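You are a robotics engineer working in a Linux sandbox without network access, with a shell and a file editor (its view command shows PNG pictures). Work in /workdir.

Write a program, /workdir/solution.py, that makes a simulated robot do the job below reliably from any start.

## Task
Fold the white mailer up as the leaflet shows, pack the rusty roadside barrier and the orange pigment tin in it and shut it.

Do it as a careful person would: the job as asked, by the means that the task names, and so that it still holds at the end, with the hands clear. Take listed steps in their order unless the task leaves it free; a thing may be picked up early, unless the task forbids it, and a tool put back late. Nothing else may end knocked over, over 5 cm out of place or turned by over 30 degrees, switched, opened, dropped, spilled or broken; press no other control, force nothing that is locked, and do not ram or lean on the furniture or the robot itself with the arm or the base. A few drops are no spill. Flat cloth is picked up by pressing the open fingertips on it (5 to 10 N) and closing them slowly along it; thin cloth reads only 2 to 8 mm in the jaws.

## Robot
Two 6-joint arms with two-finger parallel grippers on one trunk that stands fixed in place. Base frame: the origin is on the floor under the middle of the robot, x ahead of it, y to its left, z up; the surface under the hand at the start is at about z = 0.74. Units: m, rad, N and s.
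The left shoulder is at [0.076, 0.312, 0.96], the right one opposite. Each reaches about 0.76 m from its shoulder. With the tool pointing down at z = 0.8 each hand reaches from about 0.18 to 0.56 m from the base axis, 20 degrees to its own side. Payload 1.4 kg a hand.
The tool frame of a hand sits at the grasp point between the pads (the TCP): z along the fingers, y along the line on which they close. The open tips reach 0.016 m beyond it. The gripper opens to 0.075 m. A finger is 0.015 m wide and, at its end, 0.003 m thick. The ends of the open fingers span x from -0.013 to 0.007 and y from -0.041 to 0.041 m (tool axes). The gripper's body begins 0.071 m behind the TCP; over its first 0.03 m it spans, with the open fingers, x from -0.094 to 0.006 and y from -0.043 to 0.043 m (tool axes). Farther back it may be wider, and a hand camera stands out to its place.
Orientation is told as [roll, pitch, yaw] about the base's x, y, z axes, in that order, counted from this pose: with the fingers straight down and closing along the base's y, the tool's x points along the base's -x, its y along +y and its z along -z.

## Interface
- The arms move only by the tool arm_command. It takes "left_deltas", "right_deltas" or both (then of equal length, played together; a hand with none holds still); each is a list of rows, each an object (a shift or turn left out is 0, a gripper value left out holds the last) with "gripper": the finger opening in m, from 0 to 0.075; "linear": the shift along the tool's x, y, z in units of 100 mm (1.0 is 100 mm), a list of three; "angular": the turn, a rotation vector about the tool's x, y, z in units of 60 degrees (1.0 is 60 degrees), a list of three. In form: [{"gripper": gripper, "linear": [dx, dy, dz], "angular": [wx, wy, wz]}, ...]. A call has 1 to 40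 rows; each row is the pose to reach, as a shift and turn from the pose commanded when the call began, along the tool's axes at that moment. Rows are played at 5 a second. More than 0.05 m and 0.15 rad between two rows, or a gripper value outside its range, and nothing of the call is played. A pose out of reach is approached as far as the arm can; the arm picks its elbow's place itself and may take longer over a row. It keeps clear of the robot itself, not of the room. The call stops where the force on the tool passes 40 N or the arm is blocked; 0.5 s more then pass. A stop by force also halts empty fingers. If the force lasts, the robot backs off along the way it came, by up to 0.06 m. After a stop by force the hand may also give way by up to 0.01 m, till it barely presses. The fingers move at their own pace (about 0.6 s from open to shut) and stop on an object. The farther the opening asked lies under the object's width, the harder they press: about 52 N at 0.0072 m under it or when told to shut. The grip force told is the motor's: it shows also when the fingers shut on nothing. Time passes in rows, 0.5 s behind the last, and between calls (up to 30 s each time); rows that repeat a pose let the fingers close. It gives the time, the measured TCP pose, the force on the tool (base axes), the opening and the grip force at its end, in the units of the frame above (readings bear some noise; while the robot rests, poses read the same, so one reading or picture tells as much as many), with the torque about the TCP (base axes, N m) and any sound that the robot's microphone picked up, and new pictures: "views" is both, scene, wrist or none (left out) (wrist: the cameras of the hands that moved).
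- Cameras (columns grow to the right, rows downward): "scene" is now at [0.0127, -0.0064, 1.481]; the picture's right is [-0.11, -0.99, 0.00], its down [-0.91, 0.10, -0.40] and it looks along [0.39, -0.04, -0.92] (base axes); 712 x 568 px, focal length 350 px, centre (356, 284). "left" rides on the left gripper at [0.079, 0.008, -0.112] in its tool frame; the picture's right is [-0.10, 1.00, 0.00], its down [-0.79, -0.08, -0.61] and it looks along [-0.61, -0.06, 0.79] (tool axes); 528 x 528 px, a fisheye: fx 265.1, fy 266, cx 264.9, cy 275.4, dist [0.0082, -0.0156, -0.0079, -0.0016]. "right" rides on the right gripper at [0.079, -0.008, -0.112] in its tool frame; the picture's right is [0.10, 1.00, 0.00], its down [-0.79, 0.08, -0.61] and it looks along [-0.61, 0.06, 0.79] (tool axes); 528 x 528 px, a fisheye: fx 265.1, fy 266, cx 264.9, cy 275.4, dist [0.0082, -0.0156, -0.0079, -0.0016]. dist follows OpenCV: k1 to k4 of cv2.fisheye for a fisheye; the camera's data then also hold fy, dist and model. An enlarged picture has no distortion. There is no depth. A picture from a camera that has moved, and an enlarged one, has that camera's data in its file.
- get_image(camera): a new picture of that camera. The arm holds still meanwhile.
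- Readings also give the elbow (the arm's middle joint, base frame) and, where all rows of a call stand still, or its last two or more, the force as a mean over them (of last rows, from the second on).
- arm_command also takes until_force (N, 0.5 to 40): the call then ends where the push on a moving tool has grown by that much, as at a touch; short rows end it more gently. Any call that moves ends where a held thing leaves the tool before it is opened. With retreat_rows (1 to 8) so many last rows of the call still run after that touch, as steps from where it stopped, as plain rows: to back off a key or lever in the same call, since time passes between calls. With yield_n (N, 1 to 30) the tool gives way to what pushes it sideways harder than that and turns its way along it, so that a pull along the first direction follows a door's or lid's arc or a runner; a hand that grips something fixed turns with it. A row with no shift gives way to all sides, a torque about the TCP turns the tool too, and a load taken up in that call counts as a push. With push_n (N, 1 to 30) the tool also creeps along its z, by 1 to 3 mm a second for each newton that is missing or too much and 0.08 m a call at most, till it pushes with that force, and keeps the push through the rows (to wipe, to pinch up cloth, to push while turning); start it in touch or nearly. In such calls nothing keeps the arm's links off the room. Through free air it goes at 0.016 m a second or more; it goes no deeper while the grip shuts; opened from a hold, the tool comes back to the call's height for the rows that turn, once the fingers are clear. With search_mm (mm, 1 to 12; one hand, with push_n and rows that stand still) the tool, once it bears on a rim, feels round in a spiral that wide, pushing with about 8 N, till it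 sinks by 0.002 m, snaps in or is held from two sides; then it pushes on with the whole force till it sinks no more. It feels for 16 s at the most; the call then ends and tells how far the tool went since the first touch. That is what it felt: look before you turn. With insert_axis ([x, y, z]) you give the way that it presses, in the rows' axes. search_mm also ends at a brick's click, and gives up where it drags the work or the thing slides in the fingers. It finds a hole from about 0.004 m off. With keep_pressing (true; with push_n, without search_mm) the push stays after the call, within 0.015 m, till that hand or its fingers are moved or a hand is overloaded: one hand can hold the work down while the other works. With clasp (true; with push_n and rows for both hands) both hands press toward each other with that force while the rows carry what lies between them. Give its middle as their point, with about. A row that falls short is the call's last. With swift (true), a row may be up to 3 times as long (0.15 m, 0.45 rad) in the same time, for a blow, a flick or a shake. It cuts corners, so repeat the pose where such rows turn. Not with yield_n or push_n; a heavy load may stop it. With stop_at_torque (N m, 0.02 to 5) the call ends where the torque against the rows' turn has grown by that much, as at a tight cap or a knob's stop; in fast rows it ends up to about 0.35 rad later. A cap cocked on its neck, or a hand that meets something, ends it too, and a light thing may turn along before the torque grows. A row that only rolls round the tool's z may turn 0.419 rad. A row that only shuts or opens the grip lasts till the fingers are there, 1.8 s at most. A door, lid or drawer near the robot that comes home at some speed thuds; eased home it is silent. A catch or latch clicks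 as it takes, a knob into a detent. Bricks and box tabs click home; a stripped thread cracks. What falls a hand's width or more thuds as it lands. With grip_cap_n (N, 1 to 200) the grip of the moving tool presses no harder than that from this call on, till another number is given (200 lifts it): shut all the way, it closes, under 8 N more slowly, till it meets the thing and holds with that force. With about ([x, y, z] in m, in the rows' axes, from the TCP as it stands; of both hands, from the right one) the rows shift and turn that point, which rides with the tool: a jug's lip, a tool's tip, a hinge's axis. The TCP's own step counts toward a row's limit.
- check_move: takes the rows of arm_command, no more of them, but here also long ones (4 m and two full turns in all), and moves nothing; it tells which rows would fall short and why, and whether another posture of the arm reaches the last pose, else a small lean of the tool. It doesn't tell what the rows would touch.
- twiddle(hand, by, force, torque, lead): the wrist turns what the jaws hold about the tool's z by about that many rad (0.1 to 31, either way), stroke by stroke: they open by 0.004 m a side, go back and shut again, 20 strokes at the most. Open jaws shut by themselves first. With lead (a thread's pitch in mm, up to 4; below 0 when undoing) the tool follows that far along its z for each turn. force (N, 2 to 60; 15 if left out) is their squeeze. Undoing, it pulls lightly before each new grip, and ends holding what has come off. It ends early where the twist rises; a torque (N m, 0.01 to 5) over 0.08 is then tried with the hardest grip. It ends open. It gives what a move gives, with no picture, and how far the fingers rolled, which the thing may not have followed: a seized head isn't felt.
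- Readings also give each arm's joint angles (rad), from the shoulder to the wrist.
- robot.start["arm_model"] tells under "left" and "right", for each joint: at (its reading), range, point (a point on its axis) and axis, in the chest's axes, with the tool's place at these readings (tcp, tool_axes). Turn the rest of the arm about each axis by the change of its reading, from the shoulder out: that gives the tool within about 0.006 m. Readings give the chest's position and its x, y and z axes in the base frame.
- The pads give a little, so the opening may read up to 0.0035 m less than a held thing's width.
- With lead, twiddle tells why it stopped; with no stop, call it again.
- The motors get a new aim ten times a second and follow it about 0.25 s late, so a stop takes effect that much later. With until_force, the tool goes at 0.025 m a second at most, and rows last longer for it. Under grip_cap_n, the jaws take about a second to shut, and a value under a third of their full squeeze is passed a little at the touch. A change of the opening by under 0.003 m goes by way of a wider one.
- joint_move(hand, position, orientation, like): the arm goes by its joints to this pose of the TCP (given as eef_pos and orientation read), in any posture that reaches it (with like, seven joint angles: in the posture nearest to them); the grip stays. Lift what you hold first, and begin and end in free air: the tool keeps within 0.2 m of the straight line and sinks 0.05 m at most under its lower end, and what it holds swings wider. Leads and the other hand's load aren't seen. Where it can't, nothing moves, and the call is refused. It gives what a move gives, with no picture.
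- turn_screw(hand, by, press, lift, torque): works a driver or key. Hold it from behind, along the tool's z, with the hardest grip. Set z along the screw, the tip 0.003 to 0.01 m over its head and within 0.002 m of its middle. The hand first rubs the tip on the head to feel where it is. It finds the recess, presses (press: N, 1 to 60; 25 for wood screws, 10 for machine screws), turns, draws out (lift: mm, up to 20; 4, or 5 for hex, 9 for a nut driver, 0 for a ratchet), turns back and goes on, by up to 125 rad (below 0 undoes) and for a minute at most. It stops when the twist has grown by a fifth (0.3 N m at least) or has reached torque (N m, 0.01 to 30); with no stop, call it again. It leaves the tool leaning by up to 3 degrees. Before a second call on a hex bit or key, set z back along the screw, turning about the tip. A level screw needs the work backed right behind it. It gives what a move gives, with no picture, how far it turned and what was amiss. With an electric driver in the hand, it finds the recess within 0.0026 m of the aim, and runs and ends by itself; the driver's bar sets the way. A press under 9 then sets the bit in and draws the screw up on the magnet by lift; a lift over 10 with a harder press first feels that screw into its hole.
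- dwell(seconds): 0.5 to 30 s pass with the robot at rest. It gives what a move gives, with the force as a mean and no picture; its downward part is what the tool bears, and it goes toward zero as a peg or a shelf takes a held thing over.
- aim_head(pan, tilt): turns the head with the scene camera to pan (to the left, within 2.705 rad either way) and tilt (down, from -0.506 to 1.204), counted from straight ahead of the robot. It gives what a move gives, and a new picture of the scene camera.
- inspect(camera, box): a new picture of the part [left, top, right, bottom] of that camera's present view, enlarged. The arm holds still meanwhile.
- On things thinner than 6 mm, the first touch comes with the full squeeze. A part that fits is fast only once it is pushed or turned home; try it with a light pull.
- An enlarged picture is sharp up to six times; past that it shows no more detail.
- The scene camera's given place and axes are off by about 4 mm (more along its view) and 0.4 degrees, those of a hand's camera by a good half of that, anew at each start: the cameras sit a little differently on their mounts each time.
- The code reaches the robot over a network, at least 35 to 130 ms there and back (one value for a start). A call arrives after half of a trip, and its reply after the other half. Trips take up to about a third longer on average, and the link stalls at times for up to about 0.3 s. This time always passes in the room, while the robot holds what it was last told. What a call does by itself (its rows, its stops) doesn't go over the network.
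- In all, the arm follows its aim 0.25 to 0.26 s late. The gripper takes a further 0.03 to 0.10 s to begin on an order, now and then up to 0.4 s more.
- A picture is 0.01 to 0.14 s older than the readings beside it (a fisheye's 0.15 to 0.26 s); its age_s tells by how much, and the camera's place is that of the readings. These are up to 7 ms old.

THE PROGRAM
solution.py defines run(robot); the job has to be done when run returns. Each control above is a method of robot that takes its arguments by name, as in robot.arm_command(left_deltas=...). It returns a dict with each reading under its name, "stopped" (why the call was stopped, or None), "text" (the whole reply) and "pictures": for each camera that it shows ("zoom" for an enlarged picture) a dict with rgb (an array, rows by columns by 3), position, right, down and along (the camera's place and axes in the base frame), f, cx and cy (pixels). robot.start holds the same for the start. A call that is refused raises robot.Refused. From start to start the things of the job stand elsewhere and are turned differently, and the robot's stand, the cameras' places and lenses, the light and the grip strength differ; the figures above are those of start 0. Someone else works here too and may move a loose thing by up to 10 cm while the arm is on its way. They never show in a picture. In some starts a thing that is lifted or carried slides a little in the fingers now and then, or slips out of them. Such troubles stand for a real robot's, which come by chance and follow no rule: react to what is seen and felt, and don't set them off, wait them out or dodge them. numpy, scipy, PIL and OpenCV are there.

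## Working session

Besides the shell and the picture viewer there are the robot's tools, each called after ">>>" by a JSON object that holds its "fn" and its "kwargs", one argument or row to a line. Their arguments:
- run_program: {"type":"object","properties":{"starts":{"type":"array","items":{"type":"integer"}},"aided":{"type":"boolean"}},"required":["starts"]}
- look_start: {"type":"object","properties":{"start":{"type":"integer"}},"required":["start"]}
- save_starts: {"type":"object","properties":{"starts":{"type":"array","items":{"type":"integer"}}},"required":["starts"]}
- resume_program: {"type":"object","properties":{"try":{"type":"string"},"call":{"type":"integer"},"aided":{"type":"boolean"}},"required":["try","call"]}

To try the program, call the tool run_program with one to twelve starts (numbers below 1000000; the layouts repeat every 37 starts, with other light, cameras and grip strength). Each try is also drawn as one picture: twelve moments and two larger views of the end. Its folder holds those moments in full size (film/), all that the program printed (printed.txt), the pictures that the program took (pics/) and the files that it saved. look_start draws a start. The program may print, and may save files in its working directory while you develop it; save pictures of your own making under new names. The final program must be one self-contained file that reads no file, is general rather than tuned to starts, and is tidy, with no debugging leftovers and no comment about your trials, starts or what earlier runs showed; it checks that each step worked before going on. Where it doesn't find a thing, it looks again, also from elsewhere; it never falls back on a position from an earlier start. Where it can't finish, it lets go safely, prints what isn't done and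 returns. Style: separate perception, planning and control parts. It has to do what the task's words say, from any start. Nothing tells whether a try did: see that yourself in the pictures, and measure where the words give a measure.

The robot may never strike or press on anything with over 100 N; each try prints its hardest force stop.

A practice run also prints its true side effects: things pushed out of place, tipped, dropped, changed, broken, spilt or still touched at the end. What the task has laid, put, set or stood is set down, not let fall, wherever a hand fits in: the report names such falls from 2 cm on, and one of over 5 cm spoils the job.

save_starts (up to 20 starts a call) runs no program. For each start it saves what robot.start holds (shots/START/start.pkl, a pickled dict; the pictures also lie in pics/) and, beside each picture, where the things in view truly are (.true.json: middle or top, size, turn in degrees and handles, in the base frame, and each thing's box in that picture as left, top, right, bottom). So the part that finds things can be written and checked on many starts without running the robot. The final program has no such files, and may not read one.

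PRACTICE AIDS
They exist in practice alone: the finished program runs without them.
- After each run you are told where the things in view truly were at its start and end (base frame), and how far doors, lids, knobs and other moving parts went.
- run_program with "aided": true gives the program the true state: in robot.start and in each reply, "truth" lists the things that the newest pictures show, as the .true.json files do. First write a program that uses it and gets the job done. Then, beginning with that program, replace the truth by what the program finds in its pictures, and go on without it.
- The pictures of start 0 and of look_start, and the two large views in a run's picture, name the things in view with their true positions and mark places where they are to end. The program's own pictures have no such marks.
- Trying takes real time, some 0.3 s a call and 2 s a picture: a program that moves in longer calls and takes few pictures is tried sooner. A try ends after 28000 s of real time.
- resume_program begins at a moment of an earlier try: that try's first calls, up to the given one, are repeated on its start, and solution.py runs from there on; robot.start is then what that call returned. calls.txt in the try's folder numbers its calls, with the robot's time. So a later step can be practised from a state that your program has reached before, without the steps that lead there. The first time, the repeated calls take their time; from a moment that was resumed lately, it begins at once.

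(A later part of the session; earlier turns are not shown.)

```bash
cd /workdir; cat dev/job.py dev/e27.py
```

```text
HANDLES = ("front", "left inner", "right inner", "left back ear", "right back ear")
CLAMPS = (clamp_move, front_clamp_move)
GRIPPABLE, WELL_UP = 21, 28
RAISING_PLACE = (0.40, 0.2, -26)
WORKING_PLACE = (0.42, 0.07, -84)
SECOND_PLACE = (0.44, 0.03, -96)
CLOSING_PLACE = (0.38, 0.03, -102)


class Job(Skills):
    sliding = back_is_up = False

    def achieve(self, what, done, act, tries=4):
        """Acts till the pictures show it done; where the hands find no way, the mailer is laid otherwise."""
        mishaps = 0
        for _ in range(tries):
            if done():
                return
            try:
                act()
            except (Astray, Stuck) as trouble:
                print("  !! STUCK", trouble) if isinstance(trouble, Stuck) else None
                mishaps += 1 + isinstance(trouble, Stuck)
                self.find_again()
                if mishaps > 1:
                    self.lay_otherwise(mishaps - 2)
        if not done():
            raise Stuck(what)

    def lay_otherwise(self, choice):
        places = [pose for pose in self.planner.places(self.mailer, self.home()) if not self.lies_at(pose)]
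        if self.handles() and len(places) > choice and not self.sliding:
            self.slide_to(places[choice])

    def home(self):
        """Where the mailer is best worked on: beside the leaflet while it is flat, then between the hands."""
        m, room = self.mailer, self.room
        if all(map(m.latched, HANDS)):
            x, y, yaw = CLOSING_PLACE
        elif m.locked():
            x, y, yaw = SECOND_PLACE
        elif self.back_is_up:
            x, y, yaw = WORKING_PLACE
        elif min(m[side + " back ear"] for side in HANDS) > 62:
            x, y, yaw = max(RAISING_PLACE[0], room.near + 0.135), min(RAISING_PLACE[1], room.left - 0.27), RAISING_PLACE[2]
        else:
            x, y, yaw = max(0.37, room.near + 0.15), room.left - 0.27, -88
        return self.free_place(m, (x, y, yaw))

    def free_place(self, mailer, liked):
        liked = np.array([max(liked[0], self.room.near + 0.075), *liked[1:]])
        return next(iter(self.planner.places(mailer, liked, 1)), liked)

    def lies_at(self, pose):
        m = self.mailer
        return np.linalg.norm(m.origin[:2] - pose[:2]) < 0.012 and abs((m.yaw - pose[2] + 180) % 360 - 180) < 4

    def handles(self):
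        m = self.mailer
        bases = {"front": "floor", "left inner": "left wall", "right inner": "right wall"}
        return ["front"] if m.locked() else [name for name in HANDLES if m[name] > GRIPPABLE and m[bases.get(name, "back")] < 10]

    def slide_to(self, goal):
        def slide():
            way = self.planner.slide_way(self.mailer, goal)
            if way is None:
                raise Stuck("the mailer has no free way to where the hands reach it")
            for count in (24, 17, 11, 6):
                plan = self.plan(*(slide_move(self.mailer, name, way[:count]) for name in self.handles()))
                if plan.cost < 40:
                    break
            self.bend(plan, *self.handles())
        self.sliding = True
        try:
            self.achieve("the mailer can't be slid to where the hands reach it", lambda: self.lies_at(goal), slide, 6)
        finally:
            self.sliding = False

    def where_best(self, weigh, good):
        """What weigh(mailer) gives, as a cost and a plan; where the mailer lies badly for it, it is slid elsewhere first."""
        cost, plan = weigh(self.mailer)
        for _ in range(2):
            if cost < good or not self.handles():
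                break
            best = min(cost, 100) - 5, None
            for pose in self.planner.places(self.mailer, self.home()):
                if best[0] > good / 2 and not self.lies_at(pose):
                    best = min(best, (weigh(self.mailer.laid(*pose))[0], pose), key=lambda pair: pair[0])
            if best[1] is None:
                break
            self.slide_to(best[1])
            cost, plan = weigh(self.mailer)
        return plan

    def reach(self, *moves, good=15):
        """A plan for one of these moves."""
        def weigh(mailer):
            plan = self.plan(*moves, mailer=mailer)
            return plan.cost, plan
        return self.where_best(weigh, good)

    def hold_for(self, *choices, held=None):
        """A plan for the other hand's hold; a choice is that hold's move and the moves to be made under it.

        held is the state into which the hold brings the mailer, if it changes it.
        """
        def weigh(mailer):
            best = np.inf, None
            for choice in choices:
                if best[0] > 15:
                    best = min(best, self.plan_hold(mailer, held or mailer, *choice), key=lambda pair: pair[0])
            return best
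        return self.where_best(weigh, 28)

    def lift_edge(self, name):
        """Pinches a flat panel up till it rests high enough to be gripped."""
        self.achieve(f"the {name} doesn't come up", lambda: self.mailer[name] > WELL_UP,
                     lambda: self.pinch(self.reach(pinch_move(name), good=7), name), 8)

    def lift_edges(self, names):
        """Those that the hands get at best come first."""
        while low := [name for name in names if self.mailer[name] <= GRIPPABLE]:
            self.lift_edge(min(low, key=lambda name: self.plan(pinch_move(name), rounds=3).cost))

    def fold_ear(self, ear, move):
        self.achieve(f"the {ear} doesn't stay in", lambda: self.mailer[ear] > 70,
                     lambda: self.bend(self.reach(move), ear, ear.split()[1]))

    def raise_back(self):
        """Lifts the back wall by an ear till it rests half way up."""
        def lifts(angle):
            return [back_wall_move(side, angle) for side in HANDS]

        def lift():
            plan = self.plan(*lifts(106))
            if plan.cost > 12:
                plan = self.reach(*lifts(84 if self.mailer["back"] < 14 else 106), good=12)
            self.bend(plan, "back", "left back ear", "right back ear")
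        enough = iter((36, 36, 35, 34, 32, 30, 28))
        self.achieve("the back wall doesn't come up", lambda: self.mailer["back"] > next(enough), lift, 6)
        self.back_is_up = True

    def stand_front(self):
        """Folds the front wall down over the floor, from where it springs back upright."""
        enough = iter((76, 76, 74, 72, 70))

        def flatten():
            hold = self.hold_for(*((side_pin_move, flatten_move(hand)) for hand in HANDS))
            self.pin(hold)
            plan = self.plan(flatten_move(other(hold.hand)))
            self.flatten(plan)
            self.let_go()
            self.look(plan.hand, unsure={"front": (55, 105), "left front ear": (-55, 5), "right front ear": (-55, 5)})
        self.achieve("the front wall doesn't stay up", lambda: self.mailer["front"] > next(enough), flatten)

    def lift_side(self, side):
        wall, inner = side + " wall", side + " inner"

        def lift():
            if self.mailer.latched(other(side)) and not self.holding:
                self.pin(self.hold_for(*((clamp, side_move(side), roll_move(side)) for clamp in CLAMPS)))
            elif not self.holding:
                self.pin(self.hold_for((pin_move, side_move(side))))
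            self.bend(self.plan(side_move(side)), wall, inner)
        self.achieve(f"the {wall} doesn't come up", lambda: self.mailer[wall] > 22, lift)

    def roll_in(self, side):
        """The other hand holds the mailer down, and the back wall upright while no side does."""
        wall, first = side + " wall", not self.mailer.latched(other(side))

        def roll_propped():
            self.lift_side(side)
            self.let_go()
            place = self.free_place(self.mailer.folded({"back": 66}), WORKING_PLACE)
            hold = self.hold_for((prop_move, roll_move(side)), held=self.mailer.laid(*place).folded({"back": 89}))
            prop = self.prop(hold)
            plan = self.plan(roll_move(side), mailer=self.mailer.folded({"back": 89}), beside=self.planner.swept(hold.hand, prop["rise"]))
            self.roll(plan, side, prop)
            self.let_go()
            if not self.mailer.latched(side):
                self.look(hold.hand, unsure={"back": (15, 50), wall: (0, 80), **{s + " back ear": (55, 90) for s in HANDS}})

        def roll_clamped():
            self.lift_side(side)
            if not self.holding:
                self.pin(self.hold_for(*((clamp, roll_move(side)) for clamp in CLAMPS)))
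            self.roll(self.plan(roll_move(side)), side)
        self.achieve(f"the {wall} doesn't lock", lambda: self.mailer.latched(side), roll_propped if first else roll_clamped, 5)
        self.let_go()

    def crease(self, name, move, enough):
        self.achieve(f"the {name} doesn't stay bent", lambda: self.mailer[name] > enough,
                     lambda: self.bend(self.reach(move), name))

    def flatten_wing(self, side):
        """Pinches a wing against the lid, from where it springs back square."""
        wing = side + " wing"

        def flatten():
            if not self.holding:
                self.pin(self.hold_for((front_clamp_move, wing_flat_move(side))))
            self.close(self.plan(wing_flat_move(side)), {wing: (35, 115)})
        self.achieve(f"the {wing} doesn't stay square", lambda: self.mailer[wing] > 86, flatten, 3)
        self.let_go()

    def shut(self):
        """Tucks the flap in and presses the lid home; a lid that came down with its flap outside is led up again."""
        def tuck():
            if self.mailer.ajar < 70:
                self.bend(self.reach(reopen_move()), "lid", "flap")
            self.crease("flap", flap_move(110), 45)
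            self.pin(self.hold_for(*((backstop_move, tuck_move(hand)) for hand in HANDS)))
            self.tuck(self.plan(tuck_move(other(self.holding[0]))))

        def press():
            self.close(self.plan(shut_move()), {"lid": (65, 98)})
            pressed.append(self.mailer.ajar < 22)
        pressed = []
        self.achieve("the lid isn't tucked in", lambda: self.mailer.ajar < 25, tuck)
        self.achieve("the lid doesn't stay shut", lambda: any(pressed), press, 3)

    def clear_table(self):
        """Sets the goods aside where they would be in the way of the folding."""
        for name in (*GOODS, *GOODS):
            try:
                plans = (self.plan(aside_move(self.room, name, pose)) for pose in self.planner.spots(name, self.mailer, WORKING_PLACE))
                plan = next((plan for plan in plans if plan.cost < 15), None)
                if plan:
                    self.carry(plan, name)
            except Astray:
                self.find_again()

    def pack(self, name):
        def packed():
            return self.mailer.encloses(self.room.blocks[name].rim(), 5 if name == "barrier" else 0).all()
        self.achieve(f"the {name} isn't in the mailer", packed, lambda: self.carry(self.plan(pack_move(self.room, name)), name), 6)

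    def fold_ends(self):
        self.lift_edges(HANDLES)
        for side in HANDS:
            self.fold_ear(side + " back ear", back_ear_move(side))
        self.raise_back()

    def fold_front(self):
        self.slide_to(self.home())
        self.stand_front()
        for side in HANDS:
            self.fold_ear(side + " front ear", front_ear_move(side))

    def fold_side(self, side):
        if self.mailer.latched(other(side)):
            self.slide_to(self.home())
        self.roll_in(side)

    def pack_goods(self):
        self.slide_to(self.home())
        for name in GOODS:
            self.pack(name)
        for name in GOODS:
            del self.room.blocks[name]

    def fold_wings(self):
        for side in HANDS:
            self.crease(side + " wing", wing_move(side, 100), 36)
        for side in HANDS:
            self.flatten_wing(side)
EACH=False; RECOVER=7
def goods(J):
    print('  ',{k:(b.centre.round(3).tolist(),round(np.degrees(b.yaw))) for k,b in J.room.blocks.items() if k in GOODS},[(np.round(TR[k]['centre'],3).tolist(),TR[k]['yaw'],TR[k].get('tilt')) for k in ('rusty roadside barrier','orange pigment tin') if k in TR])
STAGES=[('sur',sur),('cal',cal),('aside',lambda J:(J.clear_table(),goods(J))),('edges',lambda J:J.lift_edges(HANDLES)),('ends',Job.fold_ends),('front',Job.fold_front),
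  ('right',lambda J:J.fold_side('right')),('left',lambda J:J.fold_side('left')),('pack',lambda J:(J.pack_goods(),goods(J))),('wings',Job.fold_wings),('shut',Job.shut),('end',lambda J:(J.clear_hands(),J.look()))]
def run(robot):
    stages(robot,Job,STAGES)
```

```bash
cd /workdir; cat dev/skills.py dev/work.py
```

```text
class Skills(Workplace):
    """The strokes as the hands play them."""

    def pinch(self, plan, name):
        hand, stroke, rest = plan.hand, self.approach(plan), self.mailer[name]
        self.hands.follow(hand, stroke["hover"])
        self.hands.settle(hand)
        self.hands.follow(hand, stroke["land"])
        stroke = plan(self.mailer, held=self.hands.squeeze(hand, 40, 12))
        tell(self, hand, "shut")
        self.hands.anchor(hand, stroke["tip"][0])
        for step in stroke["tip"]:
            step.opening = 40
        self.hands.follow(hand, stroke["tip"])
        tell(self, hand, "tipped")
        self.hands.follow(hand, stroke["leave"], grip_cap_n=200)
        self.mailer = stroke["leave"][-1].mailer
        self.look(hand, unsure={name: (rest - 3, self.mailer[name] + 30)})
        if self.mailer[name] < rest + 3:
            raise Astray

    def take(self, plan):
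        """Grips a panel and leads it; gives the stroke, or None where the fingers shut on nothing."""
        hand, stroke = plan.hand, self.approach(plan)
        self.hands.follow(hand, stroke["reach"] + stroke["lead"][:1])
        width = self.hands.squeeze(hand, 0)
        tell(self, hand, "gripped")
        if not 1 < width < 4.5:
            raise Astray
        for steps in ([stroke["lead"][i:i + 3] for i in range(1, len(stroke["lead"]), 3)] if EACH else [stroke["lead"][1:]]):
            self.hands.follow(hand, steps)
            tell(self, hand, "led")
        return stroke

    def bend(self, plan, *names):
        """Leads a panel in a grip, lets go and looks at these creases."""
        before, stroke = self.mailer, self.take(plan)
        self.hands.follow(plan.hand, stroke["leave"])
        self.mailer = stroke["leave"][-1].mailer
        self.look(plan.hand, unsure={name: (min(before[name], self.mailer[name] - 25), self.mailer[name] + 15) for name in names})

    def plan_hold(self, mailer, held, hold_move, *moves):
        """Plans the other hand's hold, which brings the mailer into the held state, so that it leaves room for these moves.

        Gives the whole cost and the plan for the hold.
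        """
        tried, beside = [], None
        while len(tried) < 4 and all(cost > 12 for cost, _ in tried):
            state, steps, cost = held, [], 0.0
            for move in moves:
                plan = self.plan(move, mailer=state, beside=beside)
                steps, cost = steps + steps_of(plan(state)), cost + plan.cost
                state = steps[-1].mailer
            hold = self.plan(hold_move(other(plan.hand), [step.mailer for step in steps[4:-3:3]]), mailer=mailer,
                             beside=self.planner.swept(plan.hand, steps))
            tried.append((cost + hold.cost, hold))
            if beside is None and cost >= 100:
                break
            beside = self.planner.swept(hold.hand, hold(mailer)["stay"][:1])
        return min(tried, key=lambda pair: pair[0])

    def pin(self, hold):
        stroke = self.approach(hold)
        landed = self.hands.follow(hold.hand, stroke["hover"] + stroke["land"])
        tell(self, hold.hand, "pinned")
        self.holding = hold.hand, stroke["leave"]
        if not landed or (stroke["hover"][0].opening > 0 and self.hands[hold.hand].width < 1):
            raise Astray

    def prop(self, hold):
        stroke = self.take(hold)
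        self.holding, self.mailer = (hold.hand, stroke["lower"]), stroke["lead"][-1].mailer
        return stroke

    def flatten(self, plan):
        hand, stroke = plan.hand, self.approach(plan)
        self.hands.follow(hand, stroke["reach"] + stroke["lead"][:1])
        self.hands.squeeze(hand, 0)
        self.hands.follow(hand, stroke["lead"][1:])
        tell(self, hand, "upright")
        for steps in ([[s] for s in stroke["press"]] if EACH else [stroke["press"]]):
            self.hands.follow(hand, steps)
            tell(self, hand, "pressed")
        for steps in stroke["ease"][:2], stroke["ease"][2:]:
            self.hands.follow(hand, steps)
        self.hands.follow(hand, stroke["leave"])
        self.mailer = stroke["leave"][-1].mailer

    def seat(self, hand, stroke):
        """Works a roll's tabs into their slots: the fingers bring them over the slots while nothing presses on them."""
        hands, clicks = self.hands, self.hands.clicks
        hands.insist(hand, stroke["down"])
        tell(self, hand, "down")
        for attempt in range(4):
            if attempt % 2:
                hands.insist(hand, stroke["ease"][:1] + stroke["crease"])
                tell(self, hand, "creased")
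            hands.insist(hand, stroke["ease"][0 if attempt < 2 or attempt % 2 else 1:])
            width = hands.squeeze(hand, 5, 6)
            tell(self, hand, "narrow")
            if not 7.5 < width < 16 or hands[hand].lag() > 0.025:
                break
            hands.squeeze(hand, stroke["seat"][0].opening, 25)
            tell(self, hand, "loose")
            hands.insist(hand, stroke["seat"])
            tell(self, hand, "pressed")
            for opening in (5, 13, 5, 13):
                if hands.clicks == clicks or opening > 5:
                    hands.squeeze(hand, opening, 20)
                    tell(self, hand, f"o{opening}")
            if hands.clicks > clicks:
                return True
        return False

    def roll(self, plan, side, prop=None):
        """Rolls a side in and sees whether it stays; a prop brings the back wall upright once the side is up."""
        hand, stroke = plan.hand, self.approach(plan)
        wall, top, inner = (f"{side} {part}" for part in ("wall", "top", "inner"))
        self.hands.follow(hand, stroke["reach"])
        self.hands.insist(hand, stroke["up"], together=True, grip_cap_n=25)
        tell(self, hand, "up")
        if prop:
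            self.hands.follow(other(hand), prop["rise"])
            tell(self, other(hand), "risen")
            self.mailer = self.mailer.folded({"back": 89})
        self.hands.insist(hand, stroke["over"], together=True)
        tell(self, hand, "over")
        if self.hands[hand].lag() < 0.02 and self.seat(hand, stroke):
            self.hands.insist(hand, stroke["leave"], grip_cap_n=200)
        else:
            self.withdraw(hand, 22)
        tell(self, hand, "left")
        ears = {f"{side} {end} ear": 82 for end in ("front", "back")}
        locked = self.mailer.folded({name: 90 for name in (wall, top, inner, *ears)})
        self.look(hand, guesses=[(locked, {"front": (75, 90)}),
                                 (self.mailer.folded({wall: 50, top: 25, inner: 75, **ears}), {wall: (0, 80), inner: (30, 120), top: (0, 60)})])
        if prop and self.mailer.latched(side):
            self.holding = other(hand), prop["leave"]

    def close(self, plan, unsure):
        """Plays a stroke on the lid and looks at these creases."""
        hand, stroke = plan.hand, self.approach(plan)
        self.hands.follow(hand, stroke["reach"])
        for steps in ([[s] for s in stroke["close"]] if EACH else [stroke["close"]]):
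            self.hands.follow(hand, steps)
            tell(self, hand, "close")
        snap(self)
        self.hands.follow(hand, stroke["leave"])
        self.mailer = stroke["leave"][-1].mailer
        self.look(hand, unsure=unsure)

    def tuck(self, plan):
        hand, stroke = plan.hand, self.approach(plan)
        self.hands.follow(hand, stroke["reach"])
        reached = self.hands.steer(hand, stroke["close"])
        self.hands[hand].trim = np.zeros(6)
        if reached == len(stroke["close"]):
            self.hands.follow(hand, stroke["leave"])
        else:
            self.hands.follow(hand, stroke["close"][reached::-1] + stroke["reach"][::-1])
        self.let_go()
        self.mailer = stroke["leave"][-1].mailer
        self.look(hand, guesses=self.possible_states())

    def pick(self, plan, name):
        """Takes one of the goods where the hand's camera shows it; gives how wide it is in the fingers."""
        hand, blocks = plan.hand, self.room.blocks
        self.set_out(plan)
        seen = self.spot(name, self.eyes.wrist(hand), blocks[name], 0.04)
        if seen is None or abs(np.sin(seen.yaw - blocks[name].yaw)) > 0.3:
            raise Astray
        blocks[name] = Block(seen.centre, GOODS[name], blocks[name].yaw + np.arctan(np.tan(seen.yaw - blocks[name].yaw)))
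        stroke = plan(self.mailer)
        self.hands.follow(hand, stroke["hover"] + stroke["reach"][:1])
        self.hands.settle(hand)
        self.hands.follow(hand, stroke["reach"][1:])
        width = self.hands.squeeze(hand, 0, 25)
        tell(self, hand, "picked")
        if not 12 < width < GOODS[name][1] / MM + 5:
            raise Astray
        return width

    def carry(self, plan, name):
        """Sets one of the goods down elsewhere, or back where the way there fails, and looks where it stands."""
        hand, arm, blocks, width = plan.hand, self.hands[plan.hand], self.room.blocks, self.pick(plan, name)
        stroke, (p, R) = plan(self.mailer, width=width), arm.kin.forward(arm.angles())[:2]
        good, arrived = blocks[name], False
        load = (good.rim() - p) @ R
        try:
            if self.hands.follow(hand, stroke["lift"]):
                self.go_to(hand, stroke["set"][0], load)
                if self.mailer.encloses(stroke["set"][-1].p):
                    self.look(hand)
                arrived = True
        finally:
            if not arrived and abs(arm.width - width) < 5:
                self.go_to(hand, stroke["lift"][-1], load)
                self.hands.follow(hand, stroke["back"])
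        if not arrived:
            raise Astray
        stroke = plan(self.mailer, width=width)
        self.hands.follow(hand, stroke["set"][:2])
        self.hands.settle(hand)
        self.hands.follow(hand, stroke["set"][2:])
        tell(self, hand, "set")
        p_set, R_set = arm.kin.forward(arm.angles())[:2]
        left = Block(p_set + R_set @ R.T @ (good.centre - p), GOODS[name])
        self.hands.squeeze(hand, stroke["leave"][0].opening)
        self.hands.follow(hand, stroke["leave"])
        seen = self.spot(name, self.eyes.wrist(hand), left, 0.03) or left
        print("  left at", left.centre, seen.centre, np.degrees(seen.yaw))
        blocks[name] = Block(seen.centre + arm.shift, GOODS[name], seen.yaw)
        if seen is left:
            raise Astray


HEAD_TURNS = (0.0, 1.15), (0.3, 1.1), (-0.3, 1.1), (0.0, 1.2)


class Stuck(Exception):
    """A step can't be done."""


class Astray(Exception):
    """Things aren't as a stroke took them to be."""


def other(hand):
    return HANDS[1 - HANDS.index(hand)]


class Workplace:
    """What the robot knows of the table, and its ways to look and to get about."""

    def __init__(self, robot):
        self.hands, self.room = Hands(robot), Room()
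        self.eyes, self.planner = Eyes(robot, self.hands), Planner(self.room, {hand: self.hands[hand].kin for hand in HANDS})
        self.mailer = self.wood = self.holding = None
        self.unsure = {}

    def obstacle(self, hand):
        """The other arm as it stands."""
        arm = self.hands[other(hand)]
        return arm_balls(arm.kin, arm.angles(), arm.width), RADII

    def go(self, hand, q, opening, load=None):
        arm = self.hands[hand]
        way = self.planner.route(hand, arm.target, q, max(opening, arm.width), self.mailer, self.obstacle(hand), load)
        if way is None:
            raise Stuck(f"the {hand} hand finds no free way")
        if not self.hands.travel(hand, way, opening):
            raise Astray

    def go_to(self, hand, step, load=None):
        self.hands[hand].shift = np.zeros(3)
        self.go(hand, self.hands[hand].goal(step)[0], step.opening, load)

    def park(self, hand):
        kin = self.hands[hand].kin
        q = kin.inverse(np.array([0.17, 0.55 * kin.side, 1.0]), rot(UP, 0.9 * kin.side) @ DOWN)[0]
        if np.abs(q - self.hands[hand].target).max() > 0.2:
            self.go(hand, q, OPEN)

    def survey(self):
        """Finds the table, the blank, the leaflet and the goods with the arms out of the way."""
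        for hand in HANDS:
            self.park(hand)
        for pan, tilt in HEAD_TURNS:
            view = self.eyes.scene(pan, tilt)
            top = Overhead(view, (0.1, -0.6), (0.95, 0.75), 0.005)
            self.wood = wood_colour(top)
            found = [] if self.wood is None else find_mailer(view, self.wood, Mailer([0.4, 0.15, TABLE], np.eye(3)))
            if found:
                self.mailer = found[0]
                break
        else:
            raise Stuck("the flat mailer isn't to be seen")
        room = self.room
        table = room.near, room.far, room.right, room.left = find_table(top, self.wood)
        room.far = max(room.far, room.near + 0.55)
        leaflet = find_leaflet(top, self.wood, table, covered_by(self.mailer, view, top, 0.02))
        room.blocks["next table"] = Block((0.6, room.right - 0.33, TABLE), (0.8, 0.6, 0.18))
        room.blocks["leaflet"] = leaflet or leaflet_at(room.near + 0.33, room.right + 0.48, 0.0, 0.5)

    def spot(self, name, view, near, within):
        """One of the goods as a view shows it near this block, or None."""
        inside = self.mailer.encloses(near.centre)
        ground = TABLE + CARD * inside, self.mailer.encloses if inside else self.room.bears
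        rough = find_good(name, view, near.centre[:2], within, 0.002, *ground)
        return rough and find_good(name, view, rough.centre[:2], 0.006, 0.001, *ground, rough.yaw + np.radians(np.arange(-3, 4)))

    def find_goods(self, names):
        """Looks for these goods all over the table, with the hands out of the way."""
        room = self.room
        middle, within = np.array([room.near + 0.18, (room.right + room.left) / 2]), np.array([0.2, 0.46])
        for name in names:
            for pan, tilt in HEAD_TURNS:
                view, found = self.eyes.scene(pan, tilt), None
                if name in room.blocks:
                    found = self.spot(name, self.eyes.close_up(room.blocks[name].rim(), 50), room.blocks[name], 0.03)
                rough = None if found else find_good(name, view, middle, within, 0.0025, TABLE, room.bears)
                found = found or (rough and self.spot(name, self.eyes.close_up(rough.rim(), 50), rough, 0.03))
                if found:
                    room.blocks[name] = found
                    break
            else:
                raise Stuck(f"the {name} isn't to be seen")

    def blank_in_scene(self):
        """The flat blank as the scene camera alone places it, or None if it isn't where it was."""
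        view = self.eyes.close_up(rim_of(self.mailer), 25)
        view.spread = np.array([0.001, 0.001, 0.006, 0.002, 0.002, 0.001])
        blank, agreed, expected = fit_mailer(self.mailer, [view], LOOSE, CUT_AT_START)
        return blank if agreed.sum() > 0.6 * expected.sum() else None

    def sight_blank(self, blank):
        """Looks at the flat blank with both hands from several sides, and learns their errors from its outline."""
        sights, mounts = [], {hand: np.zeros(3) for hand in HANDS}
        for hand in HANDS:
            measured = []
            for q in self.planner.lookouts(hand, self.mailer, 6):
                self.go(hand, q, OPEN)
                view, read = self.eyes.raw(hand)
                measured += [error for error in [self.eyes.learn_mount(hand, view, read)] if error is not None]
                mounts[hand] = np.median(measured or [np.zeros(3)], 0)
                sight = self.eyes.sight(hand, view, read, self.mailer)
                if sight is not None:
                    sights.append(sight)
                    self.mailer = self.eyes.calibrate(sights, blank, mounts)
            self.park(hand)
        return sights

    def calibrate(self):
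        """Learns the errors of both arms and all cameras; the blank has to lie still meanwhile."""
        for _ in range(4):
            blank = self.blank_in_scene()
            if blank is not None:
                self.mailer = blank
                sights, after = self.sight_blank(blank), self.blank_in_scene()
                if after is not None and np.abs(rim_of(after) - rim_of(blank)).max() < 0.005:
                    self.eyes.calibrate_head(self.mailer)
                    self.find_goods(GOODS)
                    return sights
            self.eyes.calibrate([], self.mailer, {hand: np.zeros(3) for hand in HANDS})
            self.survey()
        raise Stuck("the flat mailer doesn't lie still")

    def look(self, *hands, unsure=None, guesses=None):
        """Brings the mailer's state up to date, and the places of the hands that look.

        unsure gives the angles between which some creases may be; guesses are other states, each with such angles.
        """
        views = [self.eyes.wrist(hand) for hand in hands]
        hubs = [view.hub for view in views]
        views.append(self.eyes.close_up(rim_of(self.mailer)))
        self.unsure.update(unsure or {})
        tried = []
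        for guess, spans in guesses or [(self.mailer, self.unsure)]:
            seen = [copy.copy(view) for view in views]
            mailer, agreed, expected = self.eyes.track(guess, seen, spans)
            tried.append((agreed.sum() - 0.45 * expected.sum(), mailer, seen, guess, spans))
        score, mailer, views, self.mailer, self.unsure = max(tried, key=lambda attempt: attempt[0])
        if score < 0:
            raise Astray
        self.mailer, self.unsure = mailer, {}
        for hand, view, hub in zip(hands, views, hubs):
            self.hands[hand].shift = view.hub - hub

    def withdraw(self, hand, wider=14):
        """Opens a hand that is near the mailer a little, and draws it back and up."""
        arm = self.hands[hand]
        p, R = arm.kin.forward(arm.angles())[:2]
        if p[2] < TABLE + 0.11 or self.room.gaps(arm_balls(arm.kin, arm.angles(), arm.width), self.mailer).min() < 3:
            way = [Step(p + shift, R, (0, 0, 0), min(arm.width + wider, OPEN), None)
                   for shift in (0 * UP, -0.03 * R[:, 2], -0.05 * R[:, 2] + 0.05 * UP)]
            arm.shift = np.zeros(3)
            self.hands.insist(hand, [step for step in way if arm.kin.inverse(step.p, R)[1] > 0] or way[:1], grip_cap_n=200)

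    def let_go(self):
        """Ends the hold that one hand has on the mailer; a back wall that only this held up comes down with it."""
        if self.holding:
            hand, steps = self.holding
            self.hands.follow(hand, steps)
            if steps[0].mailer["back"] > steps[-1].mailer["back"] + 10:
                self.mailer = self.mailer.laid(*steps[-1].mailer.pose).folded({"back": steps[-1].mailer["back"]})
        self.holding = None

    def clear_hands(self):
        working = other(self.holding[0]) if self.holding else HANDS[0]
        self.withdraw(working)
        self.let_go()
        self.withdraw(other(working))
        for hand in sorted(HANDS, key=lambda hand: -self.hands[hand].place()[2]):
            self.park(hand)

    def possible_states(self):
        """What the mailer may be like once no hand holds it: states, each with the angles between which creases may be."""
        m = self.mailer
        if m.locked() and m["lid"] > 25:
            return [(m.lid_at(8, 90), {"lid": (65, 98)}), (m.lid_at(45, 58), {"lid": (5, 75), "flap": (40, 85)})]
        loose = {name: (sprung_back(m[name]) - 12, m[name] + 20) for name in list(INDEX)[1:] if m[name] > 10}
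        return [(m, {name: span for name in INDEX if (span := self.unsure.get(name, loose.get(name)))})]

    def find_again(self):
        """Takes the hands away and looks for the mailer all over the table."""
        self.clear_hands()
        for pan, tilt in HEAD_TURNS:
            view, best = self.eyes.scene(pan, tilt), (0.55, None)
            for state, unsure in self.possible_states():
                for guess in find_mailer(view, self.wood, state, 3):
                    mailer, agreed, expected = self.eyes.track(guess, [self.eyes.close_up(rim_of(guess))], unsure, LOOSE)
                    best = max(best, (agreed.sum() / max(expected.sum(), 50), mailer), key=lambda pair: pair[0])
                    if best[0] > 0.75:
                        break
            if best[1] is not None:
                self.mailer, self.unsure = best[1], {}
                return self.find_goods([name for name in GOODS if name in self.room.blocks])
        raise Stuck("the mailer isn't to be seen")

    def plan(self, *moves, mailer=None, beside=None, rounds=5):
        """The best plan for any of these moves; from a cost of 100 on it can't be done."""
        mailer, best = mailer or self.mailer, None
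        for move in moves:
            for hand in move.hands:
                if (self.holding and self.holding[0] == hand) or (best and best.cost < 2):
                    continue
                others = beside or (self.obstacle(hand) if self.holding else None)
                cost, values = self.planner.choose(hand, lambda **v: move.build(mailer, **v), move.ranges, others, rounds)
                if best is None or cost < best.cost:
                    best = Plan(move, hand, cost, values)
        return best

    def set_out(self, plan):
        """Goes to where a stroke begins."""
        if plan.cost >= 100:
            raise Stuck(f"no hand can get at {plan.move.what}")
        if not self.holding:
            self.park(other(plan.hand))
        self.go_to(plan.hand, steps_of(plan(self.mailer))[0])

    def approach(self, plan):
        """Goes to where a stroke begins and gives it as it fits what the hand sees from there."""
        self.set_out(plan)
        planned = self.mailer
        self.look(plan.hand)
        if np.linalg.norm(self.mailer.at(0, -100) - planned.at(0, -100)) > 0.02:
            raise Astray
        return plan(self.mailer)
```

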